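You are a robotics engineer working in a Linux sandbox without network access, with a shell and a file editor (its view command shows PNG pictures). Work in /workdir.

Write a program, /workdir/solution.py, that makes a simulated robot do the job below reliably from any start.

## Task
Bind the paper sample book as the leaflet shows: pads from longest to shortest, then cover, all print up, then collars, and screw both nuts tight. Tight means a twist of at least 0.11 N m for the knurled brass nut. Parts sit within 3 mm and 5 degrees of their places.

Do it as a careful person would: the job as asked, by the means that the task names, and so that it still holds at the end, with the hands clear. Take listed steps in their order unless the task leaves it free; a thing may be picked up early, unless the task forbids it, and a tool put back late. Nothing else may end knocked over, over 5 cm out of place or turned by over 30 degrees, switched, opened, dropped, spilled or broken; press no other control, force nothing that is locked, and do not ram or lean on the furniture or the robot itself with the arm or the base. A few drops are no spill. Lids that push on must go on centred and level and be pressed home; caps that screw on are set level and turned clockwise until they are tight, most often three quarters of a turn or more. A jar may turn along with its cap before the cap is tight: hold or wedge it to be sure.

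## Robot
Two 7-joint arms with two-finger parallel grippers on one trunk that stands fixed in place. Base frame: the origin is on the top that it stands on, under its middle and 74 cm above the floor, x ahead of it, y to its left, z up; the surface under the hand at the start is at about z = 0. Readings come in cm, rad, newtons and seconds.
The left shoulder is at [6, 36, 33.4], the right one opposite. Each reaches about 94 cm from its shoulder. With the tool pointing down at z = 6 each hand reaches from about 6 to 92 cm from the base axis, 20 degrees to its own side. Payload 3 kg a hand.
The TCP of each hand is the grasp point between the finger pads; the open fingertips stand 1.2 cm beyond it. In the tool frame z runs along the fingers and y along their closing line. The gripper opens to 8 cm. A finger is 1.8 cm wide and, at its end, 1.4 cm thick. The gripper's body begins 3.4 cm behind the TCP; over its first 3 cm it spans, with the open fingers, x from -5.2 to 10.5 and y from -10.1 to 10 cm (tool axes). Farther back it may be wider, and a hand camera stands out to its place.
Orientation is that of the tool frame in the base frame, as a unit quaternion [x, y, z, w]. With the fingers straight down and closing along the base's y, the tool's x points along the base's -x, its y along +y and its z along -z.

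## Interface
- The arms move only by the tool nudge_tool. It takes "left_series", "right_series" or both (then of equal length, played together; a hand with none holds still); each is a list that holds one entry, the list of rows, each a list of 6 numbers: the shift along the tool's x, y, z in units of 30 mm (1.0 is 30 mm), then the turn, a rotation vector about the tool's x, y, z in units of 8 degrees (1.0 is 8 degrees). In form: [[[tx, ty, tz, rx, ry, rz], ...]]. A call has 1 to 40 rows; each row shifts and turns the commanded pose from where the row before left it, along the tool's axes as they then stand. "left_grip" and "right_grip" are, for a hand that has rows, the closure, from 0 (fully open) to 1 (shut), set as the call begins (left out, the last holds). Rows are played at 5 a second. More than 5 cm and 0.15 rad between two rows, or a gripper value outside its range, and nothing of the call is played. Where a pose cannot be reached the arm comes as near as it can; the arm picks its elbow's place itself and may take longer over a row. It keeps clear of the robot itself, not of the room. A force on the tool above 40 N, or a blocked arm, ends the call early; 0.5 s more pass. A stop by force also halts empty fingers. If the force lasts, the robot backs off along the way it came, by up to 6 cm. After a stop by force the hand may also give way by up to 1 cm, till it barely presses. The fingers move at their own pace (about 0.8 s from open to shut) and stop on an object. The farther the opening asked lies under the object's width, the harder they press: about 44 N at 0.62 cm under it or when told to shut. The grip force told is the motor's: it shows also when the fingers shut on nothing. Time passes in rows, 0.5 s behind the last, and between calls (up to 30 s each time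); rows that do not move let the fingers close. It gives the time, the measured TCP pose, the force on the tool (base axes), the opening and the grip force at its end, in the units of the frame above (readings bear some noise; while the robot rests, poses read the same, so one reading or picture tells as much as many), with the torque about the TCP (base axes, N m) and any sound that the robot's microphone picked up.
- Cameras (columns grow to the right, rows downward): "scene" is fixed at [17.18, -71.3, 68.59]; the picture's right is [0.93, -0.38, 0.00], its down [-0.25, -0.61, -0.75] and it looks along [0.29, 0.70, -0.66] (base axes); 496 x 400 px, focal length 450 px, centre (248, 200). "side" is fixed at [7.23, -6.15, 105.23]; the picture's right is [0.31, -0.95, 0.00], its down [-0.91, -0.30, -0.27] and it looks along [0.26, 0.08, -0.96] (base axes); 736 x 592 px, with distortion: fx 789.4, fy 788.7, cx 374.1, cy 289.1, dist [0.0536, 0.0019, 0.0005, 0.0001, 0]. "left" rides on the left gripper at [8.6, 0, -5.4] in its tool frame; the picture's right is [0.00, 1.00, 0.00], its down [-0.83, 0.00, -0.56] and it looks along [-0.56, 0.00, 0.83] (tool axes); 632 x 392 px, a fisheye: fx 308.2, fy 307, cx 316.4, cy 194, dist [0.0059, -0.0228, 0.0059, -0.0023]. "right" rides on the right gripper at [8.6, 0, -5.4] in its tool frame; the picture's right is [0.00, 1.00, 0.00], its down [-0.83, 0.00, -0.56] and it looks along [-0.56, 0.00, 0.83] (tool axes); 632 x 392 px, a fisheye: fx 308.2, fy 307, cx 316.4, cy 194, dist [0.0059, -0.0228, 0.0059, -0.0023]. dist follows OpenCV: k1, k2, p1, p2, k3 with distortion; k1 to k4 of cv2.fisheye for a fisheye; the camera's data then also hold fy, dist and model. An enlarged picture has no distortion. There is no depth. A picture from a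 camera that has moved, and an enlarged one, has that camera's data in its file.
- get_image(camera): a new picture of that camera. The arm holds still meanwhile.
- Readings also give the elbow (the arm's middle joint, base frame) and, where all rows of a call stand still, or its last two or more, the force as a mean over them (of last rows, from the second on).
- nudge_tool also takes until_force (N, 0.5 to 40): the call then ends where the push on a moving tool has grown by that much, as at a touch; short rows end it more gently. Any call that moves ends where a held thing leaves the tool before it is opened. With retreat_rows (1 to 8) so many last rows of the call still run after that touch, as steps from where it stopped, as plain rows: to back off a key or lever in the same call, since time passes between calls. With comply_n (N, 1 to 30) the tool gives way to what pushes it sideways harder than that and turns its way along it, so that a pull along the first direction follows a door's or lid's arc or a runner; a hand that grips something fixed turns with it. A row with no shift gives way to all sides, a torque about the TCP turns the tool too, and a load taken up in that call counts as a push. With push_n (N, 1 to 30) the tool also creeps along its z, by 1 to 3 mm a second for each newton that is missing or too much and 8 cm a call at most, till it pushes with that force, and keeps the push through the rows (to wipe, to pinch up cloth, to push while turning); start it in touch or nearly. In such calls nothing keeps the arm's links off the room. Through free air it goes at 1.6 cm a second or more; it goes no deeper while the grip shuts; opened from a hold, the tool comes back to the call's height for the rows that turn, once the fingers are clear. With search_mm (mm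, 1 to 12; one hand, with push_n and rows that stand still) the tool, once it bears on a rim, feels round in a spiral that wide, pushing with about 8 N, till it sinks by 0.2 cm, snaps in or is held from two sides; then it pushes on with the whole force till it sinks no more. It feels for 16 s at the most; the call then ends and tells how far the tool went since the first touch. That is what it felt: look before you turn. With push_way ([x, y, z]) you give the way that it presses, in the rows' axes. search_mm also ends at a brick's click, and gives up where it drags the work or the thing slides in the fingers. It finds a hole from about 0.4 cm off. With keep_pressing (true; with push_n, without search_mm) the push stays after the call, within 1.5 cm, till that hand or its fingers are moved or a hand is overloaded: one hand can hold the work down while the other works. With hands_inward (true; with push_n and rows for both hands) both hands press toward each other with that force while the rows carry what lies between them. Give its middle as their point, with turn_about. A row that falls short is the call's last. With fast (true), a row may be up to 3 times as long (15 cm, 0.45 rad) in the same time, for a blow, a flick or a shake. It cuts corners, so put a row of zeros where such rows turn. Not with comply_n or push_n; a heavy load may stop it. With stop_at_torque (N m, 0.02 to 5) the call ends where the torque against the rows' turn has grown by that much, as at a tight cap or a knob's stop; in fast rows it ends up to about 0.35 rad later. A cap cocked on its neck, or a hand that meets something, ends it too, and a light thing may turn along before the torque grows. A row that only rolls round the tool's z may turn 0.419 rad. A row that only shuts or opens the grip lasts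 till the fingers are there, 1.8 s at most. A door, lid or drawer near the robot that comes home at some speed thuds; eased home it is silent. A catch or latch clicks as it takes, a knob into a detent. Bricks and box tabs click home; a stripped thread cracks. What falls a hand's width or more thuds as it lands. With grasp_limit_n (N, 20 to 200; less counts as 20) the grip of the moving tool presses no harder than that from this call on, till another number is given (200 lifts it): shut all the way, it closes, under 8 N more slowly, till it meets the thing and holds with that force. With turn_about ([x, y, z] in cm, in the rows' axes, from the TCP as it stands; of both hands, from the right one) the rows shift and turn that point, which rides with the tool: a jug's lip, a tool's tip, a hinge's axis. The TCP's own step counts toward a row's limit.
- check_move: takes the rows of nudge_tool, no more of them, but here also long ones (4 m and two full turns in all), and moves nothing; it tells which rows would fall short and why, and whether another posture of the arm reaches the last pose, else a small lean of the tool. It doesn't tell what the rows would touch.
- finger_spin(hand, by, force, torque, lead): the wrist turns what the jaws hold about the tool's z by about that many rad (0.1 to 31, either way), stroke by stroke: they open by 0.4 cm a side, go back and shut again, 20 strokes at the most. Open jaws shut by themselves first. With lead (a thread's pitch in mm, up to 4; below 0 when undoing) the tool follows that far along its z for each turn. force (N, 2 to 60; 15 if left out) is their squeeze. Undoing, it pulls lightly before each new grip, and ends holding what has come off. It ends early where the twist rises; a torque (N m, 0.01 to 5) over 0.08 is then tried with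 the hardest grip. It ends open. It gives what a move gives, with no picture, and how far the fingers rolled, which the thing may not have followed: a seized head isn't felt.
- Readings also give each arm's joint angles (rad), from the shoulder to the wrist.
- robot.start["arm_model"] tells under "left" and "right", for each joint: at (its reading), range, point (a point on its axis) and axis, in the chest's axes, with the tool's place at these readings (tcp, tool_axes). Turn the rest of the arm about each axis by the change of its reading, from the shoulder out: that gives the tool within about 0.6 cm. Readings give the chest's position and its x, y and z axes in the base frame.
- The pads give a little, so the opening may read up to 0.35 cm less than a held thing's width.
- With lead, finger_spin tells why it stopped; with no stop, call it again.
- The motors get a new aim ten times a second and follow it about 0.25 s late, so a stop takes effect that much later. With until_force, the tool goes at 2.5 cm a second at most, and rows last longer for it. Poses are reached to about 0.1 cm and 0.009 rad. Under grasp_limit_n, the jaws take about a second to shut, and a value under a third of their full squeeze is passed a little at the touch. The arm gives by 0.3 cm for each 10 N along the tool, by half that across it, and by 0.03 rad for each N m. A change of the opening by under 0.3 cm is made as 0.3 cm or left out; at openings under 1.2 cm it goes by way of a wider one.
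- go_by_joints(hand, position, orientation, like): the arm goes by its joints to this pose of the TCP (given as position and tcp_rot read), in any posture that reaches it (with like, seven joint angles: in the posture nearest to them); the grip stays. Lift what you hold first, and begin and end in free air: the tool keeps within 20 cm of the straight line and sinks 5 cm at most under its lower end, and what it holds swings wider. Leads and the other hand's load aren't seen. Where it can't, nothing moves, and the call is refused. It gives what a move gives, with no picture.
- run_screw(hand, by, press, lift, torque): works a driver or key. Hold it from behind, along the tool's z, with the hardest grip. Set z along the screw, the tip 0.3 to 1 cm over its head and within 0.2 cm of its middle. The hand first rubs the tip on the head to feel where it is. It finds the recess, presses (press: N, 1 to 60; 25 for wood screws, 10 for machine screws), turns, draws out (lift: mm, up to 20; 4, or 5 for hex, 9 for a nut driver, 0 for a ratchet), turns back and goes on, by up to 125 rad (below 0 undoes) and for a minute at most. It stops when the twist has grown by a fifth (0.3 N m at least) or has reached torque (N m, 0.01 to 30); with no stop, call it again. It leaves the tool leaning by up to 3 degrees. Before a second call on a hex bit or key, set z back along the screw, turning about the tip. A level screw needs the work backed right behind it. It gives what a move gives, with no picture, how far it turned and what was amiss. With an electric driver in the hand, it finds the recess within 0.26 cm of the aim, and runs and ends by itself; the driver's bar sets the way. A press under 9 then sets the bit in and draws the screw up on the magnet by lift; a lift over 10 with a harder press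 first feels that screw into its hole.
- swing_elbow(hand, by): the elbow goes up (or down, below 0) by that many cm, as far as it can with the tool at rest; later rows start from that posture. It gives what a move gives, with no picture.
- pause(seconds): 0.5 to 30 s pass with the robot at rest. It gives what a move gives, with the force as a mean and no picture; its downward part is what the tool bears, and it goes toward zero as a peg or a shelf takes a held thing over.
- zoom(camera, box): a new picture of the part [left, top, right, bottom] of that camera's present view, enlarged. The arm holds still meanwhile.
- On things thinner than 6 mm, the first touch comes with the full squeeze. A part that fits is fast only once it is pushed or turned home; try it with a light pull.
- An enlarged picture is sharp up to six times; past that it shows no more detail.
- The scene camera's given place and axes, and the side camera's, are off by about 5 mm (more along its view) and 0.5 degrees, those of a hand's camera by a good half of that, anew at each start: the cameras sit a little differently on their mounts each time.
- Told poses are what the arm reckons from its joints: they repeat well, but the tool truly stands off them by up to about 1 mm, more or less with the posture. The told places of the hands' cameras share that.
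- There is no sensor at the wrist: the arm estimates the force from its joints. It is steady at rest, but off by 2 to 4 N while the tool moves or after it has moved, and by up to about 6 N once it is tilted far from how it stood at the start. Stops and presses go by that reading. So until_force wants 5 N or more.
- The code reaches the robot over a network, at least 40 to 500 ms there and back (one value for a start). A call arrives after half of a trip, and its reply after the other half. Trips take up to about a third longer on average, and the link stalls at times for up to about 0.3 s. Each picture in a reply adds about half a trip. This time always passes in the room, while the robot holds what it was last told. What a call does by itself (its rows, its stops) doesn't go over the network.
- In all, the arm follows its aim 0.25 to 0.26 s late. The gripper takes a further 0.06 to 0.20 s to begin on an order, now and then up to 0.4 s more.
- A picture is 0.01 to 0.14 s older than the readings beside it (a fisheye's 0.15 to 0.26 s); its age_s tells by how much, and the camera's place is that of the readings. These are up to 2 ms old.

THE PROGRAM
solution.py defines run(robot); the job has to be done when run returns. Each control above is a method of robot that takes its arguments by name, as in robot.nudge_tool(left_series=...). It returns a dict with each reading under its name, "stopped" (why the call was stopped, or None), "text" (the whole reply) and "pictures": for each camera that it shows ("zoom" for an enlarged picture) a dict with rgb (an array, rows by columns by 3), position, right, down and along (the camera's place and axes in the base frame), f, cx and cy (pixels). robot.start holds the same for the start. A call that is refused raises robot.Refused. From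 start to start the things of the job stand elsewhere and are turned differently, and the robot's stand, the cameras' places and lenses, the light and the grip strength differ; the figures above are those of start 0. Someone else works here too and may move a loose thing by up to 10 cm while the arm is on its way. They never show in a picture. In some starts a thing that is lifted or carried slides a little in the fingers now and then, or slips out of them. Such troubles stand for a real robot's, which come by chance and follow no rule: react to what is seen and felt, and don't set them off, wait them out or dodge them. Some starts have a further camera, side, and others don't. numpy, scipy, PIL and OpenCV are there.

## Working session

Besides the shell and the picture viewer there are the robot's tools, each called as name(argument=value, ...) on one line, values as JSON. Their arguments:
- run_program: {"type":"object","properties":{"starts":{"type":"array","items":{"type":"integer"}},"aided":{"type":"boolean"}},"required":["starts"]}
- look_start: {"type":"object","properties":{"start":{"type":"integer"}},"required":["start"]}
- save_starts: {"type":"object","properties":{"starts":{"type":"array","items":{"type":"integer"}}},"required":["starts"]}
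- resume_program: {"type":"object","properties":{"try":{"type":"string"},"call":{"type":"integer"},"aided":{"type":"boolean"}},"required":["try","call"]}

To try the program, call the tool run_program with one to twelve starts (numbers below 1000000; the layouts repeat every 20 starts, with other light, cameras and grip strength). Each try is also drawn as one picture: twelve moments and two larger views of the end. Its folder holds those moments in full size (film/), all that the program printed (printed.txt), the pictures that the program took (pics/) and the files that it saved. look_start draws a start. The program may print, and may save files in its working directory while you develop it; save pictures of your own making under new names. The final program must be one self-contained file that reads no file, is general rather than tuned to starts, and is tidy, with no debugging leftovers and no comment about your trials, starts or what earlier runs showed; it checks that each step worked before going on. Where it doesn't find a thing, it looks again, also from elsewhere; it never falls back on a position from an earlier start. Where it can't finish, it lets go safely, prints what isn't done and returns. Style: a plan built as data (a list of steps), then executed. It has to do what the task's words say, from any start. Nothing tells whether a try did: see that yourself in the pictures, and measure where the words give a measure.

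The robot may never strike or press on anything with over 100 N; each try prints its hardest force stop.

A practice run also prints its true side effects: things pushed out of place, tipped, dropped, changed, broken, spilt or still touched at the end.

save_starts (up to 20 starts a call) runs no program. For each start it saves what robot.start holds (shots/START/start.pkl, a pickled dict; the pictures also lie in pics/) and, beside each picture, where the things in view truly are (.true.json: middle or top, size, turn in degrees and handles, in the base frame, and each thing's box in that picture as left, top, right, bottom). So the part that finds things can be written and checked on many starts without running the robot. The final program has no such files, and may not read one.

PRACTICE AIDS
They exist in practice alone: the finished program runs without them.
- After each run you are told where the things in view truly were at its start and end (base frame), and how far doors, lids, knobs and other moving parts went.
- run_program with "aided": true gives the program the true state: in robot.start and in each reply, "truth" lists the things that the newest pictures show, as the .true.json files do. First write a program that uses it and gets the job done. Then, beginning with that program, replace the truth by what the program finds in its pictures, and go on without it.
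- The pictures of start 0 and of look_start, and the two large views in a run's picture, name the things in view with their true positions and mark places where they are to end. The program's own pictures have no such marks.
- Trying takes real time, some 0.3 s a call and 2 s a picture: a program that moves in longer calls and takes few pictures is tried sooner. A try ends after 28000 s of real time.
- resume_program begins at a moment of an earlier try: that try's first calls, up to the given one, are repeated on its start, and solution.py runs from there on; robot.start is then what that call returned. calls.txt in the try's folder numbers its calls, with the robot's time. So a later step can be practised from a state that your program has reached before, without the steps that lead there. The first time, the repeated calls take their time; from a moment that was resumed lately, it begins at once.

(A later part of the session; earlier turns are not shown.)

```bash
cd /workdir && cat src/e_hands.py src/z_debug.py build.py
```

```text
# ------------------------------------------------------------------------------------- hands

FINGER_REACH = 1.28
FINGER_HALF_WIDTH = 0.9
FULL_OPENING = 8.0


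class Setback(Exception):
    """Something did not go as meant; the step begins again with a fresh look."""


def lofted(first, second, spacing):
    """Points on the faces of the solid between two sections, each given as (z, x from, x to, y from, y to)."""
    counts = (np.maximum(np.abs(np.diff(first[1:])), np.abs(np.diff(second[1:])))[::2] / spacing).astype(int) + 2
    levels = np.linspace(first, second, int(abs(second[0] - first[0]) / (2 * spacing)) + 2)
    return np.array([(x, y, z) for k, (z, x0, x1, y0, y1) in enumerate(levels)
                     for i, x in enumerate(np.linspace(x0, x1, counts[0]))
                     for j, y in enumerate(np.linspace(y0, y1, counts[1]))
                     if k == 0 or i in (0, counts[0] - 1) or j in (0, counts[1] - 1)])


FINGER_PAD = lofted((FINGER_REACH, -0.9, 0.9, 0, 1.4), (-0.7, -0.9, 0.9, 0, 1.5), 0.4)
FINGER_LINK = lofted((-0.7, -0.9, 0.9, 0.3, 1.5), (-3.4, -1, 1, 1.5, 3.1), 0.8)
HAND_BODY = np.vstack([lofted((-3.0, -2.4, 2.4, -10.4, 10.4), (-8, -2.6, 2.6, -10.4, 10.4), 1.3),
                       lofted((-4.2, -5.6, -2, -2, 2), (-8.7, -5.6, -2, -2, 2), 1.2),
                       lofted((-4.8, 9.2, 10.4, -2.4, 2.4), (-6.1, 6.8, 11, -2.4, 2.4), 1.0),
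                       lofted((-9, -5, 5, -5, 5), (-24, -6, 6, -6, 6), 3.5)])


def finger_parts(opening):
    return [(part + opening / 2 * Y) * [1, side, 1] for part in (FINGER_PAD, FINGER_LINK) for side in (1, -1)]


def finger_drop(pitch):
    """How far the fingers' lowest corner lies under the TCP."""
    return FINGER_REACH * np.cos(np.radians(pitch)) + FINGER_HALF_WIDTH * abs(np.sin(np.radians(pitch)))


class Link:
    """The robot, with its latest readings."""

    def __init__(self, robot):
        self.robot, self.reading = robot, robot.start

    def call(self, control, **arguments):
        try:
            reply = getattr(self.robot, control)(**arguments)
        except self.robot.Refused as refusal:
            raise Setback(f"{control} was refused: {refusal}") from refusal
        if "left_position" in reply:
            self.reading = reply
        return reply


class Hand:
    """One arm with its gripper and camera. `aim` follows the commanded pose, `hold` is the load's pose in the tool."""

    def __init__(self, link, side, shoulder, middle_yaw):
        self.link, self.side, self.shoulder, self.middle_yaw = link, side, np.array(shoulder), middle_yaw
        self.aim = self.pose
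        self.lens = link.reading["pictures"][side]
        axes = np.column_stack([self.lens["right"], self.lens["down"], self.lens["along"]])
        self.mount = self.pose.inverse @ Pose(self.lens["position"], Rotation.from_matrix(axes).as_matrix())
        self.calibrated = False
        self.load = self.hold = self.posture = None

    def read(self, name):
        return self.link.reading[f"{self.side}_{name}"]

    @property
    def pose(self):
        return Pose(self.read("position"), Rotation.from_quat(self.read("tcp_rot")).as_matrix())

    @property
    def opening(self):
        return self.read("opening")

    def yaw_of(self, pose):
        """The tool's yaw, counted the way round that the wrist can go."""
        return wrap(heading(pose.R[:, 1]) - 90, self.middle_yaw)

    def strain(self, pose):
        """Grows as the wrist comes so near the shoulder that the arm can hardly fold enough."""
        return max(0, 31 - np.linalg.norm((pose @ (-20 * Z))[:2] - self.shoulder)) / 3

    def path(self, waypoints, step, swing=7.0):
        poses = []
        for a, b in zip([self.aim, *waypoints], waypoints):
            spin = self.yaw_of(b) - self.yaw_of(a)
            lean = rotvec(turn(Z, -spin) @ b.R @ a.R.T)
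            n = int(max(np.linalg.norm(b.p - a.p) / step, np.hypot(spin, np.degrees(np.linalg.norm(lean))) / swing)) + 1
            poses += [Pose(a.p + t * (b.p - a.p), turn(Z, t * spin) @ Rotation.from_rotvec(t * lean).as_matrix() @ a.R)
                      for t in np.arange(1, n + 1) / n]
        return poses

    def rows(self, poses):
        """Rows through the poses, and where they end; the rounding of each row is made up for in the next."""
        rows, at = [], self.aim
        for pose in poses:
            step = at.inverse @ pose
            shift, spin = np.round(step.p, 2), np.round(rotvec(step.R), 3)
            rows.append([float(v) for v in (*shift / 3, *np.degrees(spin) / 8)])
            at = at @ Pose(shift, Rotation.from_rotvec(spin).as_matrix())
        return rows, at

    def reaches(self, *waypoints):
        rows, _ = self.rows(self.path(waypoints, 60, 50))
        return "fall short" not in self.link.call("check_move", **{f"{self.side}_series": [rows]})["text"]

    def play(self, poses, opening=None, **options):
        """Go through the poses. False if a stop that the options ask for ended the move."""
        if opening is not None:
            options[f"{self.side}_grip"] = float(1 - opening / FULL_OPENING)
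        for first in range(0, len(poses), 40):
            rows, end = self.rows(poses[first:first + 40])
            stopped = self.link.call("nudge_tool", **{f"{self.side}_series": [rows]}, **options)["stopped"]
            astray = np.linalg.norm(self.pose.p - end.p) > 0.8 or np.linalg.norm(rotvec(self.pose.R @ end.R.T)) > 0.06
            self.aim = self.pose if stopped or astray else end
            if self.load and (self.opening < 0.35 or "left the tool" in (stopped or "")):
                self.lose_load()
            if (stopped or astray) and ("until_force" in options or "stop_at_torque" in options):
                return False
            if stopped or astray:
                raise Setback(f"the {self.side} hand did not get through: {stopped or 'it fell short'}")
        return True

    def lose_load(self):
        thing, last_seen, self.load = self.load, self.pose @ self.hold, None
        thing.pose = level(last_seen.p, last_seen.yaw).at_height(thing.height)
        raise Setback(f"the {thing.name} slipped out of the fingers")

    def move(self, *waypoints, step=3.0, **options):
        return self.play(self.path(waypoints, step), **options)

    def feel(self, goal, step=0.12, force=6.5):
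        """Go slowly toward the goal until something is in the way; gives how far short of it the tool is."""
        for _ in range(3):
            start = self.aim
            if self.move(goal, step=step, until_force=force):
                return 0.0
            if np.linalg.norm(self.aim.p - start.p) < 0.15:
                break
        return float(np.linalg.norm(self.aim.p - goal.p))

    def settle(self, goal, point=(0, 0, 0), tolerance=0.05):
        """Go to the goal and trim the aim until this point of the tool is where it should be."""
        self.move(goal, goal, step=1.5)
        for gain in (0.7, 0.5, 0.4, 0.3, 0.3, 0.3):
            error = goal @ point - self.pose @ point
            if np.hypot(*error[:2]) < tolerance and abs(error[2]) < 0.12:
                break
            trimmed = self.aim.shifted(gain * error)
            self.move(trimmed, trimmed)

    def roll(self, degrees, opening):
        """Set the fingers, then turn about the tool's axis; clockwise from above if it points down."""
        angles = np.linspace(0, degrees, int(abs(degrees) / 21) + 2)
        self.play([self.aim @ Pose(R=turn(Z, angle)) for angle in angles], opening, grasp_limit_n=200)

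    def open(self, opening):
        self.load = None
        self.move(self.aim, opening=opening)

    def close(self, force):
        self.move(self.aim, opening=0.0, grasp_limit_n=force)

    def keep_posture(self):
        """Called at one and the same pose each time: undoes any drift of the elbow since the first call."""
        joints = np.array(self.read("joint angles"))
        if self.posture is None:
            self.posture = joints
        elif np.abs(joints - self.posture).max() > 0.2:
            self.link.call("go_by_joints", hand=self.side, position=self.aim.p.tolist(), like=self.posture.tolist(),
                           orientation=Rotation.from_matrix(self.aim.R).as_quat().tolist())
            self.aim = self.pose

    def view_of(self, picture, pose):
        focal = np.array([picture["f"], picture.get("fy", picture["f"])])
        centre = np.array([picture["cx"], picture["cy"]]) - 0.5
        view = View(picture["rgb"], pose @ self.mount, focal, centre, picture.get("dist"))
        for part in finger_parts(self.opening):
            view.cover(pose @ part)
        return view

    def lens_at(self, pose):
        """The camera's geometry with the tool at this pose, for planning."""
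        return self.view_of(self.lens, pose)

    def look(self, points=None):
        """The camera's whole picture, or an enlarged one of the part that holds the points."""
        if points is None:
            picture = self.link.call("get_image", camera=self.side)["pictures"][self.side]
        else:
            picture = self.link.call("zoom", camera=self.side, box=self.box_around(points))["pictures"]["zoom"]
        view = self.view_of(picture, self.pose)
        view.free[view.rgb.max(axis=2) < 5] = 0
        return view

    def box_around(self, points):
        pixels = self.lens_at(self.pose).project(points)
        size = np.array(self.lens["rgb"].shape[1::-1])
        middle = np.clip((pixels.min(axis=0) + pixels.max(axis=0)) / 2, 12, size - 12)
        half = np.minimum(np.maximum(np.ptp(pixels, axis=0) / 2 + 8, 45), np.minimum(middle, size - middle))
        return [int(v) for v in (*middle - half, *middle + half)]




# ======================= development appendix =======================
import os, pickle, sys, time, traceback
_CFG = dict(resume=None, stop=None, pics=True, skip=(), limit=7200)
#CFG#
_LOG = open('log.txt', 'w'); _T0 = time.time(); _S = dict(calls=0, pic=0, binder=None)
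os.makedirs('dbg', exist_ok=True)
def _f(v, n=2): return '[' + ' '.join(('%.*f' % (n, x)) for x in np.ravel(v)) + ']'
def _log(*a): print(*a, file=_LOG, flush=True)
def _who(skip=2):
    f = sys._getframe(skip); names = []
    while f and len(names) < 3:
        n = f.f_code.co_name
        if not n.startswith(('_', '<')) and n not in ('call', 'drive', 'play', 'move', 'best_of', 'carry_out', 'run'): names.append(n)
        f = f.f_back
    return '<'.join(names)
_call0 = Link.call
def _call(self, control, **a):
    if time.time() - _S.get('t1', time.time()) > _CFG['limit']: raise _Stop
    try: r = _call0(self, control, **a)
    except Setback as e:
        _log('  REFUSED', control, str(e)[:300]); raise
    _S['calls'] += 1
    if control == 'check_move':
        if 'fall short' in r['text']: _log('  chk-no', _who(), r['text'][:130].replace('\n', ' '))
    elif control in ('zoom', 'get_image'):
        if 'truth' in r: _S['truth'] = r['truth']
    else:
        h = a.get('hand') or ('left' if 'left_series' in a else 'right')
        R = Rotation.from_quat(r[h + '_tcp_rot']).as_matrix()
        _log('  #%d %s %s t%.1f r%.0f %s y%.0f p%.0f o%.2f/%.0f F%s M%s' % (_S['calls'], h[0], _who(), r['clock'], time.time() - _S.setdefault('t1', time.time()), _f(r[h + '_position']), wrap(heading(R[:, 1]) - 90), np.degrees(np.arcsin(R[2, 0])),
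             r[h + '_opening'], r[h + '_gripper_force'], _f(r[h + '_force'], 0), _f(r[h + '_moment'])), ('STOP ' + r['stopped'][:90]) if r['stopped'] else '', r.get('sound') or '',
             ' | '.join(l for l in r['text'].splitlines() if not l.startswith(('left_', 'right_', 'chest', 'clock')))[:500] if control == 'finger_spin' or 'stop_at_torque' in a else '', _f(r[h + '_joint angles']) if 'travel' in _who() or control == 'go_by_joints' else '')
    return r
Link.call = _call
def _draw(view, shape, pose, text):
    im = view.rgb[..., ::-1].copy()
    for u in view.drawn(shape, pose)[1]: cv2.circle(im, (int(u[0] * 16), int(u[1] * 16)), 14, (255, 0, 255), -1, cv2.LINE_AA, 4)
    cv2.putText(im, text, (3, 16), 0, 0.55, (0, 0, 0), 4); cv2.putText(im, text, (3, 16), 0, 0.55, (255, 255, 255), 1)
    return im
def _near(pose):
    T = [t for t in _S.get('truth') or [] if 'leaflet' not in t['name']]
    if not T: return ''
    t = min(T, key=lambda t: np.linalg.norm(pose.p - t['centre']))
    return 'vs %s %s y%.0f T%s' % (t['name'][:12], _f(pose.p - t['centre']), t['yaw'], t['tilt'])
def _report(tag, views, shape, m, dt, extra=None):
    _S['pic'] += 1
    _log('  fit%03d %s s%.2f %s y%.1f T%.1f %.1fs' % (_S['pic'], tag, m.score, _f(m.pose.p), m.pose.yaw, m.pose.tilt, dt), _near(m.pose) if not isinstance(shape, Group) else '')
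    if _CFG['pics']:
        cv2.imwrite('dbg/%03d_%s.jpg' % (_S['pic'], tag.split('<')[0]), np.hstack([_draw(v, shape, m.pose, '%d %s %.2f' % (_S['pic'], tag[:30], m.score)) for v in views]))
        vs = [dict(rgb=cv2.imencode('.jpg', v.rgb, [1, 96])[1], free=cv2.imencode('.png', v.free)[1], p=v.camera.p, R=v.camera.R, focal=v.focal, centre=v.centre, dist=v.dist) for v in views]
        sd = ('slab', shape.half, shape.holes) if isinstance(shape, Slab) else ('nut' if shape is NUT else 'collar',) if isinstance(shape, Turned) else ('group', [(s.z, s.r, s is NUT, o) for s, o in shape.members])
        pickle.dump(dict(views=vs, shape=sd, pose=(m.pose.p, m.pose.R), score=m.score, extra=extra, truth=_S.get('truth')), open('dbg/%03d.pkl' % _S['pic'], 'wb'))
_identify0 = identify
def identify(views, shape, poses, freedom, play, good, axes=np.eye(3)):
    t = time.time(); m = _identify0(views, shape, poses, freedom, play, good, axes)
    _report(_who(), views, shape, m, time.time() - t, dict(poses=[(p.p, p.R) for p in poses], freedom=freedom, play=play, good=good, axes=axes)); return m
def _wrap(cls, name, after):
    f0 = getattr(cls, name)
    def _w(self, *a, **k):
        t = time.time(); r = f0(self, *a, **k); after(self, a, r, time.time() - t); return r
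    setattr(cls, name, _w)
def _after_survey(b, a, r, dt):
    _S['pic'] += 1; im = b.overview.rgb[..., ::-1].copy(); im = cv2.resize(im, None, fx=2, fy=2)
    for t in b.things:
        if t.pose:
            for u in b.overview.drawn(t.shape, t.pose)[1] * 2 + 0.5: cv2.circle(im, (int(u[0] * 16), int(u[1] * 16)), 12, (255, 0, 255), -1, cv2.LINE_AA, 4)
    cv2.imwrite('dbg/%03d_survey.jpg' % _S['pic'], im)
    _log('  survey%03d %.1fs' % (_S['pic'], dt), ' '.join('%s%s%.0f' % (t.name[0], _f(t.pose.p[:2], 1), t.pose.yaw) for t in b.supports + [b.leaflet]), 'book', _f(b.book.p), '%.1f' % b.book.yaw)
_wrap(Bench, 'survey', _after_survey)
_wrap(Bench, 'calibrate', lambda b, a, r, dt: _log('  calibrated', a[0].side, _f(a[0].mount.p), _f(b.book.p)))
_wrap(Bench, 'refine', lambda b, a, r, dt: _log('  refined', a[0].name, '%.2f' % r.score, _f(r.pose.p), 'y%.1f T%.1f' % (r.pose.yaw, r.pose.tilt)))
_wrap(Bench, 'sweep_for', lambda b, a, r, dt: _log('  swept %.0fs' % dt, [(p.name, _f(p.pose.p), round(p.pose.tilt)) if p.pose else None for p in a[0]]))
_share0 = share_out
def share_out(parts, sightings, taken):
    r = _share0(parts, sightings, taken); _log('  share', [(p.name, round(m.score, 2), _f(m.pose.p, 1)) for p, m in r.items()]); return r
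_wrap(Handler, 'choose_grasp', lambda b, a, r, dt: _log('  grasp %.1fs' % dt, a[0].side, a[1].name, r and ('cost %.2f' % r.cost, _f(r.hold.inverse.p), 'pitch %.0f' % np.degrees(np.arcsin((a[1].pose @ r.hold.inverse).R[2, 0])), r.opening)))
_wrap(Handler, 'check_load', lambda b, a, r, dt: _log('  hold', _f(a[0].hold.p), 'mouth', _f(b.book.inverse @ a[0].pose @ a[0].hold @ a[0].load.mouth)))
_wrap(Binder, 'try_twist', lambda b, a, r, dt: _log('  TWIST %.2f' % r))
_wrap(Binder, 'gap_under_nut', lambda b, a, r, dt: _log('  GAP', a[0], '%.2f' % r, [(_f(t['centre']), t['yaw']) for t in _S.get('truth') or [] if 'nut' in t['name'] or 'back' in t['name']]))
def _plain(o):
    if isinstance(o, Pose): return ('P', o.p, o.R)
    return o
def _unplain(o): return Pose(o[1], o[2]) if isinstance(o, tuple) and o and isinstance(o[0], str) and o[0] == 'P' else o
def _save(b, i):
    st = dict(index=i, calls=_S['calls'], book=_plain(b.book), things=[(_plain(t.pose), _plain(t.seat), t.bound) for t in b.things],
              hands=[{k: _plain(getattr(h, k)) for k in ('aim', 'lens', 'mount', 'calibrated', 'posture')} for h in (b.left, b.right)])
    pickle.dump(st, open('state%02d.pkl' % i, 'wb'))
_carry0 = Binder.carry_out
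class _Stop(Exception): pass
def _carry(self, step):
    i = PLAN.index(step)
    if _S.get('state'):
        st = _S['state']
        if i < st['index']: return True
        _S['state'] = None; _S['calls'] = st['calls']; self.book = _unplain(st['book'])
        for t, (p, s, bd) in zip(self.things, st['things']): t.pose, t.seat, t.bound = _unplain(p), _unplain(s), bd
        for h, d in zip((self.left, self.right), st['hands']):
            for k, v in d.items(): setattr(h, k, _unplain(v))
        if '_experiment' in globals(): _experiment(self); raise _Stop
    if i in _CFG['skip']: return True
    if _CFG['stop'] is not None and i >= _CFG['stop']: raise _Stop
    _save(self, i); _log('== STEP %d %s calls %d clock %.0f real %.0f' % (i, step.title, _S['calls'], self.left.link.reading['clock'], time.time() - _T0))
    return _carry0(self, step)
Binder.carry_out = _carry
_sb0 = Setback.__init__
def _sb(self, *a): _sb0(self, *a); _log('!! SETBACK', *a)
Setback.__init__ = _sb
_run0 = run
def run(robot):
    if _CFG['resume']:
        _S['state'] = pickle.load(open('/workdir/runs/' + _CFG['resume'], 'rb'))
        robot.start['pictures'] = {s: h['lens'] for s, h in zip(('left', 'right'), _S['state']['hands'])}
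    try: _run0(robot)
    except _Stop: pass
    except Exception:
        _log(traceback.format_exc()); raise
    _log('== END real %.0f' % (time.time() - _S.get('t1', _T0)))
"""build.py [final] [key=value ...] [exp=file]"""
import glob,sys
src=''.join(open(f).read() for f in sorted(glob.glob('/workdir/src/[a-y]_*.py')))
if 'final' not in sys.argv:
    kv=dict(a.split('=',1) for a in sys.argv[1:] if '=' in a); exp=kv.pop('exp',None)
    cfg=''.join('_CFG[%r] = %s\n'%(k,repr(v) if k=='resume' else v) for k,v in kv.items())
    src+=open('/workdir/src/z_debug.py').read().replace('#CFG#',cfg)
    if exp: src+=open(exp).read()
compile(src,'solution.py','exec'); open('/workdir/solution.py','w').write(src); print(len(src.splitlines()),'lines')
```

```bash
cd /workdir && cat src/f_bench.py
```

```text
# ------------------------------------------------------------------------------------- bench

SURVEY_POSE = Pose((24, 0, 30), pointing_down(0))
PARKING = {"left": Pose((45, 48, 45), pointing_down(0)), "right": Pose((45, -48, 45), pointing_down(0))}
TABLE_MIDDLE, TABLE_SIZE = np.array([36, 0, 1.5]), (54, 104)
AISLE_X = 36
APPROACH = 3.5

FIXED = 1e-3
LOOSE = (1, 1, 1, 12, 12, 6)
LEVEL = (1, 1, 1, FIXED, FIXED, 4)
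LYING_FLAT = (1, 1, FIXED, FIXED, FIXED, 4)


class Bench:
    """What is where on the table, how to get about among it, and how to find it."""

    def __init__(self, robot):
        link = Link(robot)
        self.left = Hand(link, "left", shoulder=(6, 36), middle_yaw=-80)
        self.right = Hand(link, "right", shoulder=(6, -36), middle_yaw=95)
        self.back_board = Thing("back board", Slab(20, SHEET_WIDTH, 0.4), BLACK, MAT_TOP + 0.2)
        self.sheets = [sheet(name, length, 0.6, colour) for name, length, colour in PADS]
        self.sheets.append(sheet("cover", 8.4, 0.3, BLACK))
        self.collars = [Thing("collar", COLLAR, STEEL, COLLAR.half[2]) for _ in POST_OFFSETS]
        self.nuts = [Thing("nut", NUT, BRASS, NUT.half[2]) for _ in POST_OFFSETS]
        self.mat = Thing("mat", Slab(27, 15, MAT_TOP), GREEN, MAT_TOP / 2)
        self.pad_boards, self.cover_board = [pad_board(), pad_board()], cover_board()
        self.leaflet = Thing("leaflet", Slab(42, 29.7, 0.05), WHITE, 0)
        self.supports = [self.mat, *self.pad_boards, self.cover_board]
        self.things = [*self.supports, self.leaflet, self.back_board, *self.sheets, *self.collars, *self.nuts]
        self.book = self.overview = None
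        self.mirages = []
        self.back_board.bound = True
        top = -POST_LENGTH - 2 * self.back_board.half[2]
        for layer in (self.back_board, *self.sheets):
            layer.seat = Pose(top * Z - layer.mouth)
            top += 2 * layer.half[2]
        for y, collar, nut in zip(POST_OFFSETS, self.collars, self.nuts):
            collar.seat, nut.seat = Pose((0, y, top) - collar.mouth), Pose((0, y, -NUT_SLIP_ON) - nut.mouth)

    def set_book(self, pose):
        self.book = pose
        for thing in self.things:
            if thing.bound:
                thing.pose = pose @ thing.seat

    # Getting about

    def blocks(self, *ignored):
        ignored += (self.left.load, self.right.load)
        blocks = [block for thing in self.things if thing.pose and thing not in ignored for block in thing.blocks()]
        posts = POST_OFFSETS if self.book else ()
        return blocks + [Block(self.book @ Pose(y * Y), np.array([0.25, 0.25, 0]), 0.25) for y in posts]

    def has_room(self, tool, opening, thing=None, padding=0.3):
        """Whether the hand fits in at this pose, its fingers on either side of the thing."""
        blocks = self.blocks(thing)
        return (distances(blocks, tool @ np.vstack(finger_parts(opening)), padding).min() > 0.07
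                and distances(blocks, tool @ HAND_BODY, 0.3).min() > 0.05)

    @staticmethod
    def in_aisle(pose, height):
        return Pose((AISLE_X, pose.p[1], height), pose.R)

    def can_reach(self, hand, tool):
        return hand.reaches(self.in_aisle(tool, max(tool.p[2], 10)), tool.shifted(APPROACH * Z), tool)

    def routes(self, start, goal):
        """Ways from one pose to another, short and low ones first."""
        routes = [[goal]]
        for height in (6, 8, 10, 12, 15, 20, 32):
            if height >= min(start.p[2], goal.p[2]):
                up, down = (pose.at_height(max(height, pose.p[2])) for pose in (start, goal))
                out, back = self.in_aisle(start, height), self.in_aisle(goal, height)
                routes += [[*via, goal] for via in ([up, down], [out, down], [up, back], [out, back],
                                                    [up, out, back, down])]
        return sorted(routes, key=lambda route: max(pose.p[2] for pose in route) + sum(
            np.linalg.norm(b.p - a.p) for a, b in zip([start, *route], route)))

    def travel(self, hand, goal, opening=None):
        """Take the hand, with its load, to the goal by a way that is clear."""
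        points = [HAND_BODY, *finger_parts(hand.opening), *finger_parts(opening or hand.opening)]
        points = np.vstack(points + ([hand.hold @ hand.load.grid] if hand.load else []))
        blocks = self.blocks()

        def clearance(poses):
            return distances(blocks, np.array([pose @ points for pose in poses]), 0.3).min()

        needed = min(1.0, clearance([hand.aim, goal]) - 0.1)
        clear = (route for route in self.routes(hand.aim, goal) if clearance(hand.path(route, 1.5)) >= needed)
        for route in itertools.islice(clear, 10):
            if hand.reaches(*route):
                with_pauses = [pose for corner in route for pose in (corner, corner)]
                hand.move(*with_pauses, step=2.5 if hand.load else 4.0, opening=opening)
                return
        raise Setback(f"the {hand.side} hand has no clear way")

    def park(self, hand):
        if np.linalg.norm(hand.aim.p - PARKING[hand.side].p) > 2:
            self.travel(hand, PARKING[hand.side])
            hand.keep_posture()

    def stand_over(self, hand, point, spot, yaw):
        """Bring the hand to where the point lies at this spot of the tool's frame, or as nearly as it can."""
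        for pitch, rise, swing in itertools.product((0, 25, -15), (0, 4), (0, -20, 20, -60, -100)):
            R = pointing_down(yaw + swing, pitch)
            tool = Pose(point - R @ spot + rise * Z, R)
            if self.has_room(tool.shifted(-Z), FULL_OPENING, padding=1) and hand.reaches(self.in_aisle(tool, 15), tool):
                self.travel(hand, tool)
                return
        raise Setback(f"the {hand.side} hand cannot get a view")

    # Finding the large things

    def survey(self):
        """Look over the whole table from above, and bring the places of the large things up to date."""
        self.park(self.right)
        self.travel(self.left, SURVEY_POSE, opening=1.5)
        self.left.keep_posture()
        self.overview = self.left.look()
        for thing in self.sheets:
            if not thing.bound:
                thing.pose = self.spot(thing)
        if self.cover_board.pose is None:
            cover = self.sheets[-1].pose.at_height(self.cover_board.height)
            self.cover_board.pose = max((pose @ Pose(-COVER_SLOT * X) for pose in (cover, end_for_end(cover))),
                                        key=lambda pose: self.overview.colour_contrast(self.cover_board, pose))
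        for support in self.supports:
            support.pose = self.spot(support, hidden_by=self.sheets + self.supports, good=0.45)
        self.find_leaflet()
        self.find_book()

    def spot(self, thing, hidden_by=(), good=0.8):
        """The pose of a flat thing in the overview: where it last was or, failing that, anywhere."""
        def merit(match):
            return match.score + 0.6 * view.colour_contrast(thing, match.pose) - thing.doubt(match.pose)

        view = self.overview.without(other.pose @ other.corners for other in hidden_by
                                     if other.pose and other is not thing)
        matches = [fit([view], thing.shape, thing.pose, LYING_FLAT, 0.6)] if thing.pose else []
        if not matches or merit(matches[0]) < good:
            chart = view.from_above(TABLE_MIDDLE, TABLE_SIZE, 4.5)
            turns = [level((*view.camera.p[:2], thing.height), yaw) for yaw in range(0, 180, 3)]
            matches += [fit([view], thing.shape, start.pose @ Pose(slide * X), LYING_FLAT, 0.6)
                        for start in search(chart, thing.shape, turns, thing.colour, count=3, apart=2.5)
                        for slide in (-0.9, 0, 0.9)]
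        best = max(matches, key=merit)
        if merit(best) < 0.3:
            raise Setback(f"the {thing.name} is not to be seen")
        if thing.pose and abs(wrap(best.pose.yaw - thing.pose.yaw)) > 90:
            return end_for_end(best.pose)
        return best.pose

    def find_leaflet(self):
        """The leaflet leans back from the far side of the table; its foot gives it away."""
        if self.leaflet.pose is None:
            foot, slope = Slab(42, 3, 0.05), turn(X, LEAFLET_SLOPE)
            far_side = TABLE_MIDDLE + TABLE_SIZE[0] / 3 * X
            turns = [Pose(far_side, turn(Z, yaw) @ slope).at_height(1.5 * slope[2, 1]) for yaw in range(-110, -69, 2)]
            feet = search(self.overview.from_above(TABLE_MIDDLE, TABLE_SIZE, 4.5), foot, turns, WHITE, count=6, apart=1.5)
            starts = [match.pose @ Pose((self.leaflet.half[1] - 1.5) * Y) for match in feet]
        else:
            starts = [self.leaflet.pose]
        self.leaflet.pose = best_of(fit([self.overview], self.leaflet.shape, start, LYING_FLAT, 1.0)
                                    for start in starts).pose

    def find_book(self):
        if self.book and self.match_posts(self.left, self.book, play=0.8).score > 0.55:
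            return
        top = [layer for layer in (self.back_board, *self.sheets) if layer.bound][-1]
        outline = self.spot(top)
        guesses = [(pose @ top.seat.inverse).at_height(TIP_HEIGHT) for pose in (outline, end_for_end(outline))]
        match = best_of(self.match_posts(self.left, guess, play=2.0) for guess in guesses)
        if match.score < 0.4:
            raise Setback("the posts are not to be seen")
        self.set_book(match.pose)

    def posts_in_sight(self):
        """What shows of the posts' upper ends just now."""
        return Group(*[(NUT, nut.seat.p) if nut.bound else (post_tip(0.9 if collar.bound else THREAD_LENGTH), y * Y)
                       for y, collar, nut in zip(POST_OFFSETS, self.collars, self.nuts)])

    def match_posts(self, hand, guess, play, depth=0.0):
        """Find the posts within `play` cm of the guess and within `depth` cm along the line of sight."""
        shape = self.posts_in_sight()
        view = hand.look(guess @ box_corners(shape.half + play / 2))
        if hand.load:
            view.cover(hand.pose @ hand.hold @ hand.load.corners)
        ray = unit(guess.p - view.camera.p)
        poses = [guess] + [level(guess.p + d * ray, guess.yaw + swing)
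                           for d in np.arange(-depth, depth + 0.1, 0.25) for swing in (0, -3, 3, -7, 7)]
        return identify([view], shape, poses, (0.5, 0.5, depth + FIXED, FIXED, FIXED, 3), play, good=0.75)

    def locate_posts(self, hand):
        match = self.match_posts(hand, self.book, play=1.5, depth=0 if self.nuts[0].bound else 0.25)
        if match.score < 0.5 or abs(match.pose.p[2] - TIP_HEIGHT) > 0.4:
            raise Setback("the posts are not where they were")
        self.set_book(match.pose)

    def calibrate(self, hand):
        """Seen from all round, the posts show how the hand's camera is shifted on its mount."""
        facing = self.book.yaw - (180 if hand is self.left else 0)
        rows, offsets, yaws = [], [], []
        for swing in (100, 35, -35, -100):
            self.stand_over(hand, self.book.p, (2, 0, 4), facing + swing)
            match = self.match_posts(hand, self.book, play=2.0, depth=1.0)
            if match.score < 0.55:
                raise Setback("the posts are not where they were")
            rows.append(np.hstack([(hand.pose @ hand.mount).R, -np.eye(3)[:, :2]]))
            offsets.append(TIP_HEIGHT * Z - match.pose.p)
            yaws.append(match.pose.yaw)
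        rows, offsets = np.vstack(rows), np.concatenate(offsets)
        solution = np.linalg.lstsq(rows, offsets, rcond=None)[0]
        if np.abs(rows @ solution - offsets).max() > 0.15:
            raise Setback("the views of the posts disagree")
        hand.mount, hand.calibrated = hand.mount @ Pose(solution[:3]), True
        self.set_book(level((*solution[3:], TIP_HEIGHT), yaws[1]))

    # Finding the loose parts

    def refine(self, thing, views, poses, play):
        """Fit a loose part in any attitude; if it may as well be lying flat on what is under it, take it so."""
        free = identify(views, thing.shape, poses, LOOSE, play, good=0.75)
        flat = fit(views, thing.shape, level(free.pose.p, free.pose.yaw), LEVEL, 0.25)
        if flat.score < free.score - 0.06:
            return free
        under = surface_heights(self.blocks(thing), flat.pose @ (thing.grid * (0.3 if thing.is_round else 0.8)))
        resting = flat.pose.at_height(under.max() + thing.half[2])
        return Match(resting, flat.score) if abs(resting.p[2] - flat.pose.p[2]) < 0.4 else flat

    def find_sheet(self, thing):
        """Spot the sheet in the overview, then enlarge it to tell its ends apart and see how it lies."""
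        outline = self.spot(thing)
        view = self.left.look(outline @ (thing.corners * 1.15))
        match = best_of(self.refine(thing, [view], leanings(pose), play=1.5) for pose in (outline, end_for_end(outline)))
        rivals = [fit([view], other.shape, match.pose @ Pose((thing.half[0] - other.half[0]) * X), LOOSE, 0.25).score
                  for other in self.sheets if 0 < abs(other.half[0] - thing.half[0]) < 1]
        if match.score < max(0.45, max(rivals) - 0.02):
            thing.mirages.append(outline.p)
            raise Setback(f"what looked like the {thing.name} does not have its length")
        thing.pose = match.pose

    def stretches(self, near):
        """The parts of the table to sweep for small things, each from above and aslant, nearest first."""
        middle = self.cover_board.pose.p * (1, 1, 0) + 0.7 * Z
        looks = [(middle + (x, y, 0), spot, delay) for x in (0, -17) for y in (-9, 9, -27, 27)
                 for spot, delay in (((1, 0, 16), 0), ((-5, 0, 9), 7))]
        return [look[:2] for look in sorted(looks, key=lambda look: np.linalg.norm(look[0] - near) + look[2])]

    def sweep_for(self, parts, near, stretches):
        """Search for collars and nuts, stretch by stretch, until each has a convincing place."""
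        kinds = {part.shape: part for part in parts}
        taken = [other.pose.p for other in self.collars + self.nuts if other.pose and other not in parts]
        sightings, found = [], {}
        for middle, spot in self.stretches(near)[:stretches]:
            self.stand_over(self.left, middle, spot, 0)
            for tile in (middle - 4.5 * Y, middle + 4.5 * Y):
                view = self.left.look(tile + box_corners((8.5, 5.5, 0)))
                patch = view.from_above(tile, (20, 12), 18)
                for shape, kind in kinds.items():
                    for start in search(patch, shape, attitudes(shape, tile), kind.colour, count=4, apart=1.3):
                        match = fit([view], shape, start.pose, (0.3, 0.3, 0.3, 10, 10, 10), 0.2)
                        doubt = 0.12 * sum(np.linalg.norm(match.pose.p - p) < 1.2 for p in self.mirages)
                        sightings.append((shape, Match(match.pose, match.score - doubt)))
            found = share_out(parts, sightings, taken)
            if len(found) == len(parts) and min(match.score for match in found.values()) > 0.66:
                break
        for part in parts:
            part.pose = found[part].pose if part in found else None

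    def find_small_part(self, part):
        """Take two close views of a collar or nut; where it is not, search for it and try again."""
        for _ in range(4):
            near = (part.pose or self.cover_board.pose).p
            if part.pose:
                views = []
                for spot in ((-2, -2, 7), (1, 4, 6)):
                    self.stand_over(self.left, near, spot, 0)
                    views.append(self.left.look(near + box_corners((1.5, 1.5, 1))))
                match = self.refine(part, views, [part.pose, *attitudes(part.shape, near, thorough=True)], play=1.2)
                if match.score > 0.62:
                    part.pose = match.pose
                    return
                self.mirages.append(near)
            self.sweep_for([part], near, stretches=16)
        raise Setback(f"a {part.name} is not to be found")


def end_for_end(pose):
    return pose @ Pose(R=turn(Z, 180))


def leanings(pose):
    """The pose of a sheet, and ways in which it might instead lie propped on something."""
    return [pose] + [pose @ Pose(R=turn(axis, angle)) for axis in (X, Y) for angle in (-30, -12, 12, 30)]


def attitudes(shape, point, thorough=False):
    """Ways in which a collar or nut may lie at this point."""
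    tilts = (25, 47, 68, 90) if thorough else (47, 90) if shape is COLLAR else (90,)
    turns = [np.eye(3)] + ([turn(Y, 180)] if shape is NUT else [])
    turns += [turn(Z, yaw) @ turn(Y, tilt) for tilt in tilts
              for yaw in range(0, 180 if shape is COLLAR and tilt == 90 else 360, 20)]
    return [Pose(point, R) for R in turns]


def share_out(parts, sightings, taken):
    """Give each part the best sighting of its shape that is not at a place already taken."""
    found, taken = {}, list(taken)
    for shape, match in sorted(sightings, key=lambda sighting: -sighting[1].score):
        wanting = [part for part in parts if part.shape is shape and part not in found]
        if wanting and match.score > 0.45 and all(np.linalg.norm(match.pose.p - p) > 1.4 for p in taken):
            found[wanting[0]] = match
            taken.append(match.pose.p)
    return found
```

```bash
cd /workdir && sed -n 1,270p src/g_job.py
```

```text
# ---------------------------------------------------------------------------------- handling

Grasp = namedtuple("Grasp", "cost hold opening")
Grasp.__doc__ = "A way to take a thing: `hold` is its pose in the tool, `opening` that of the fingers on the way in."

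GRIP_FORCE = 32
PITCHES = (0, 10, 20, 30, 40, 50, -10, -25)


def sheet_grasps(thing, offsets, facings):
    """Across the sheet at these offsets from its middle, the camera toward its holes (180) or away (0)."""
    depths = ((min(0.35, 1.5 * thing.half[2]), 0), (0.1, 0.6), (-0.12, 1.2))
    best_view = np.clip(4 * (thing.mouth[0] - 4), 0, 18)
    for offset, facing, pitch, (depth, shallowness), opening in itertools.product(
            offsets, facings, PITCHES, depths, (7.0, 6.3)):
        R = pointing_down(facing, pitch)
        ahead = turn(Z, facing) @ -X
        p = offset * X - 0.9 * np.sin(np.radians(pitch)) * ahead + (finger_drop(pitch) - depth - thing.half[2]) * Z
        cost = abs(offset - 0.4) / 3 + abs(pitch - best_view) / 40 + shallowness + (7 - opening) / 2
        yield Grasp(cost, Pose(p, R).inverse, opening)


def upright_grasps(part):
    """From straight above, so that the grooves in the fingers centre the collar or nut."""
    heights = (0.18, 0.35) if part.shape is COLLAR else (0.4, 0.65, 0.95)
    for yaw, height, play in itertools.product(range(-190, 41, 10), heights, (1.0, 0.55)):
        tool = Pose(part.pose.p + (FINGER_REACH + height - part.half[2]) * Z, pointing_down(yaw))
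        cost = abs(yaw) / 200 + 2 * (height - heights[0]) + (1 - play)
        yield Grasp(cost, tool.inverse @ level(part.pose.p, 0), 2 * part.half[0] + play)


def righting_grasps(part):
    """Across a tipped collar or nut, pitched so that pitching back stands it up."""
    tipped = heading(part.pose.R[:, 2])
    for yaw, pitch, height, play in itertools.product((tipped, tipped + 180), PITCHES, (0.15, 0.3), (1.0, 0.55)):
        R = pointing_down(yaw, pitch)
        below = min(part.depth(part.pose.R) - height, 0.65)
        lowest_corner = R @ (-np.sign(pitch) * FINGER_HALF_WIDTH, 0, FINGER_REACH)
        contact = lowest_corner * (0.4, 0.4, 1) + R @ (0, 0, 0.6) * (0.6, 0.6, 0) + below * Z
        hold = Pose(part.pose.p - contact, R).inverse @ part.pose
        lean = part.lean(pointing_down(0, righting_pitch(part, hold)) @ hold.R)
        yield Grasp(lean / 10 + abs(pitch) / 60 + height + (1 - play), hold, 2 * part.half[0] + play)


def righting_pitch(part, hold):
    return min(range(-25, 51, 5), key=lambda pitch: part.lean(pointing_down(0, pitch) @ hold.R))


class Handler(Bench):
    """Picking things up and putting them down."""

    def choose_grasp(self, hand, thing, grasps, destinations):
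        """The best grasp with room for the hand, from which it can also get to one of the destinations."""
        def reachable(tool):
            key = tuple(np.round(np.r_[tool.p[:2] / 1.5, rotvec(tool.R) * 8]))
            if key not in known:
                known[key] = self.can_reach(hand, tool)
            return known[key]

        def cost(option):
            grasp, _, tightness = option
            repeats = sum(np.abs(grasp.hold.R - tried.R).max() < 0.1 for tried in thing.tried_grasps)
            return grasp.cost + tightness + 0.3 * repeats + hand.strain(thing.pose @ grasp.hold.inverse)

        known = {}
        options = [(grasp, *room) for grasp in grasps for room in ((0.45, 0), (0.2, 0.5), (0.05, 1.5))]
        for grasp, padding, _ in sorted(options, key=cost):
            tool = thing.pose @ grasp.hold.inverse
            if self.has_room(tool, grasp.opening, thing, padding) and reachable(tool):
                if any(reachable(goal) for goal in itertools.islice(destinations(thing, grasp.hold), 4)):
                    return grasp
        return None

    def pick_up(self, hand, thing, grasp):
        self.travel(hand, (thing.pose @ grasp.hold.inverse).shifted(APPROACH * Z), opening=grasp.opening)
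        self.last_look(hand, thing)
        tool = thing.pose @ grasp.hold.inverse
        if not self.has_room(tool.shifted(0.1 * Z), grasp.opening, thing, padding=0):
            raise Setback(f"there is no room for the fingers at the {thing.name}")
        thing.tried_grasps.append(grasp.hold)
        hand.settle(tool.shifted(1.6 * Z), tolerance=0.1)
        short = hand.feel(hand.aim.shifted(-1.6 * Z))
        if short > 0.35:
            raise Setback(f"the fingers landed on something beside the {thing.name}")
        if short:
            hand.move(hand.aim.shifted(0.12 * Z))
        hand.close(GRIP_FORCE)
        if not -0.4 < hand.opening - 2 * thing.half[1] < 0.15:
            hand.open(grasp.opening)
            raise Setback(f"the fingers did not close on the {thing.name}")
        hand.load, hand.hold = thing, grasp.hold
        threaded = np.linalg.norm((self.book.inverse @ thing.pose @ thing.mouth - thing.seat @ thing.mouth)[:2]) < 0.5
        lift = TIP_HEIGHT + 1 - (thing.pose @ thing.mouth)[2] if threaded else 0
        hand.move(hand.aim.shifted(max(lift, APPROACH) * Z), step=0.8)

    def last_look(self, hand, thing):
        """Just above the thing, make sure that it is still there and take its exact place."""
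        if thing.is_round:
            view = hand.look(thing.pose.p + box_corners((1.5, 1.5, 1)))
            match = identify([view], thing.shape, [thing.pose], (0.5, 0.5) + (FIXED,) * 4, play=0.8, good=0.65)
        else:
            view = hand.look()
            match = self.refine(thing, [view], [thing.pose], play=1.2)
            for board in (*self.pad_boards, self.cover_board):
                if np.linalg.norm(board.pose.p - thing.pose.p) < board.half[0]:
                    board.pose = fit([view], board.shape, board.pose, (0.1, 0.1) + (FIXED,) * 3 + (0.3,), 0.4).pose
        if match.score < 0.45:
            raise Setback(f"the {thing.name} is no longer where it was")
        thing.pose = match.pose

    def check_load(self, hand):
        """Measure how the load sits in the fingers; it may have slid or pivoted."""
        thing, tool = hand.load, hand.pose
        held = tool @ hand.hold
        if thing.is_round:
            view = hand.look(held.p + box_corners((1, 1, 1)))
        else:
            front = thing.grid[(hand.hold @ thing.grid)[:, 0] > -1.5]
            view = hand.look(held @ front)
        pivot = tool @ (0, 0, 0.8)
        poses = [held.turned(turn(tool.R[:, 1], angle), pivot) for angle in (0, -4, 4, -9, 9, -15, 15, -24, 24)]
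        freedom = (0.4, 0.1, 0.4, FIXED, 6, FIXED) if thing.is_round else (0.5, 0.1, 0.4, 1, 6, 1)
        match = identify([view], thing.shape, poses, freedom, play=1.2, good=0.65, axes=tool.R)
        if match.score < 0.4:
            raise Setback(f"the {thing.name} sits askew in the fingers")
        hand.hold = tool.inverse @ match.pose

    def resting_places(self, thing, hold):
        """Tool poses at which a thing, held like this, can be left lying tidily; the nearest first."""
        blocks = self.blocks(thing)
        if thing.is_round:
            pitch = righting_pitch(thing, hold)
            spots = [self.cover_board.pose.p + (x, y, 0) for x in range(-8, 5, 2) for y in range(-26, 27, 2)]
            for spot in sorted(spots, key=lambda spot: np.linalg.norm(spot - thing.pose.p)):
                ground = surface_heights(blocks, spot + 2 * thing.grid)
                for yaw in (0, -180, -90) if np.ptp(ground) < 0.05 else ():
                    R = pointing_down(yaw, pitch)
                    height = max(finger_drop(pitch), thing.depth(R @ hold.R) - (R @ hold.p)[2]) + ground.max() + 0.12
                    tool = Pose(spot - R @ hold.p, R).at_height(height)
                    if self.has_room(tool, 3.0, thing, padding=1.0):
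                        yield tool
            return
        slots = [level(board.pose @ (x, 0, 0), board.pose.yaw + swing) for board in self.pad_boards
                 for x in MIDDLE_SLOTS for swing in (90, -90) if abs(wrap(board.pose.yaw + swing - self.book.yaw)) < 90]
        for slot in sorted(slots, key=lambda slot: np.linalg.norm(slot.p - thing.pose.p)):
            tool = slot.at_height(thing.height) @ hold.inverse
            vacant = surface_heights(blocks, slot @ (1.1 * thing.grid)).max() < RAIL_TOP + 0.1
            if vacant and self.has_room(tool.shifted(0.2 * Z), 7.0, thing, padding=0.1):
                yield tool

    def put_down(self, hand):
        thing = hand.load
        places = itertools.islice(self.resting_places(thing, hand.hold), 8)
        tool = next((tool for tool in places if self.can_reach(hand, tool)), None)
        if tool is None:
            raise Setback(f"there is no place to put the {thing.name} down")
        self.travel(hand, tool.shifted(APPROACH * Z))
        hand.move(tool.shifted(1.2 * Z), step=0.8)
        hand.feel(tool.shifted(0.05 * Z))
        hand.open(2 * thing.half[1] + 1.3)
        left_at = tool @ hand.hold
        thing.pose = Pose(left_at.p) if thing.is_round else left_at
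        hand.move(hand.aim.shifted(APPROACH * Z), step=0.8)

    def rearrange(self, thing, grasps):
        """Move a thing that lies awkwardly to where the left hand can take it as it needs to."""
        for hand, other in ((self.left, self.right), (self.right, self.left)):
            self.park(other)
            grasp = self.choose_grasp(hand, thing, grasps, self.resting_places)
            if grasp:
                if not hand.calibrated:
                    self.calibrate(hand)
                self.pick_up(hand, thing, grasp)
                self.check_load(hand)
                self.put_down(hand)
                return
        raise Setback(f"neither hand can get at the {thing.name}")

    def clear_hands(self):
        """Put down whatever is held, and raise both hands out of the way."""
        for hand in (self.left, self.right):
            if not hand.load and hand.read("gripper_force") > 5:
                hand.open(min(1.3 * hand.opening, FULL_OPENING))
            heights = [z for z in (14, 11, 8) if z > hand.aim.p[2]]
            raised = next((pose for pose in map(hand.aim.at_height, heights) if hand.reaches(pose)), None)
            if raised:
                hand.move(raised, step=0.8)
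            if hand.load:
                self.put_down(hand)


# ----------------------------------------------------------------------------------- binding

ENTRY_DEPTH = 0.9
STROKE = 50
NUT_CLEAR, NUT_LIGHT_GRIP, NUT_HARD_GRIP = 2.3, 1.5, 0.0
TIGHT = 0.11
TWIST_MARGIN = 0.03
TRIAL_TURN = 6
STACK_GIVE = 0.08


class Binder(Handler):
    """The steps of the job. Each begins with a fresh look, so that it can be repeated after a setback."""

    def get_bearings(self):
        for hand in (self.right, self.left):
            if self.book is None and hand.aim.p[2] < 32:
                hand.move(hand.aim.at_height(33))
        self.survey()
        self.calibrate(self.left)
        self.survey()
        self.sweep_for(self.collars + self.nuts, self.cover_board.pose.p, stretches=4)

    def over_seat(self, thing, hold, height):
        """The tool pose that holds the thing level over its seat, with its mouth at this height over the tips."""
        target = self.book @ thing.seat.at_height(height + thing.half[2])
        if not thing.is_round:
            return target @ hold.inverse
        R = pointing_down(self.book.yaw - 90 + (STROKE if thing.shape is NUT else -STROKE) * 0.8)
        R = aligning(R @ hold.R[:, 2], Z) @ R
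        return Pose(target.p - R @ hold.p, R)

    def release_pose(self, thing, hold):
        """As low over the seat as the fingers can go."""
        tool = self.over_seat(thing, hold, (thing.seat @ thing.mouth)[2])
        overhang = (self.book @ thing.seat @ thing.mouth)[2] - (tool @ finger_parts(0)[0])[:, 2].min()
        return tool.shifted(max(overhang + 0.2, 0) * Z)

    def seat_places(self, thing, hold):
        tool = self.release_pose(thing, hold)
        return [tool] if thing.is_round or self.has_room(tool, 7.2, thing) else []

    def load_height(self):
        """How far the mouth of the left hand's load is over the tips."""
        return (self.book.inverse @ self.left.pose @ self.left.hold @ self.left.load.mouth)[2]

    def sight_posts(self):
        """Hold the load beside the posts, where the camera sees past it, and measure both."""
        hand, thing = self.left, self.left.load
        above = self.over_seat(thing, hand.hold, 0.9 + 0.9 * self.nuts[0].bound)
        ahead = unit(above.R[:, 0] * (1, 1, 0))
        tips = self.book @ box_corners((0.4, 2.2, 0.45)) - 0.45 * Z
        for back, aside in ((2.4, 0), (3.4, 0), (4.5, 0), (5.5, 0), (0, 6.8), (0, -6.8)):
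            tool = above.shifted(aside * above.R[:, 1] - back * ahead)
            view = hand.lens_at(tool)
            view.cover(tool @ hand.hold @ thing.corners)
            if view.sees(tips).all() and hand.reaches(self.in_aisle(tool, tool.p[2]), tool):
                self.travel(hand, tool)
                self.check_load(hand)
                self.locate_posts(hand)
                return
        raise Setback(f"the {thing.name} hides the posts")

    def enter(self, depth):
        """Bring the load down over the posts' tips by this much."""
        hand, thing = self.left, self.left.load
        for miss in ((0, 0), (0, 0), (0.12, 0), (-0.12, 0), (0, 0.12), (0, -0.12)):
            self.sight_posts()
            above = self.over_seat(thing, hand.hold, 0.4).shifted(self.book.R[:, :2] @ miss)
            hand.move(above.at_height(hand.aim.p[2]), step=1.5)
            hand.settle(above, hand.hold @ thing.mouth)
            hand.feel(hand.aim.shifted(-(0.4 + depth) * Z), step=0.08)
            self.check_load(hand)
            if self.load_height() < -0.6 * depth:
                return
            hand.move(hand.aim.shifted((1 + depth) * Z), step=0.4)
        raise Setback(f"the {thing.name} will not go onto the posts")

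    def pass_shoulder(self):
```

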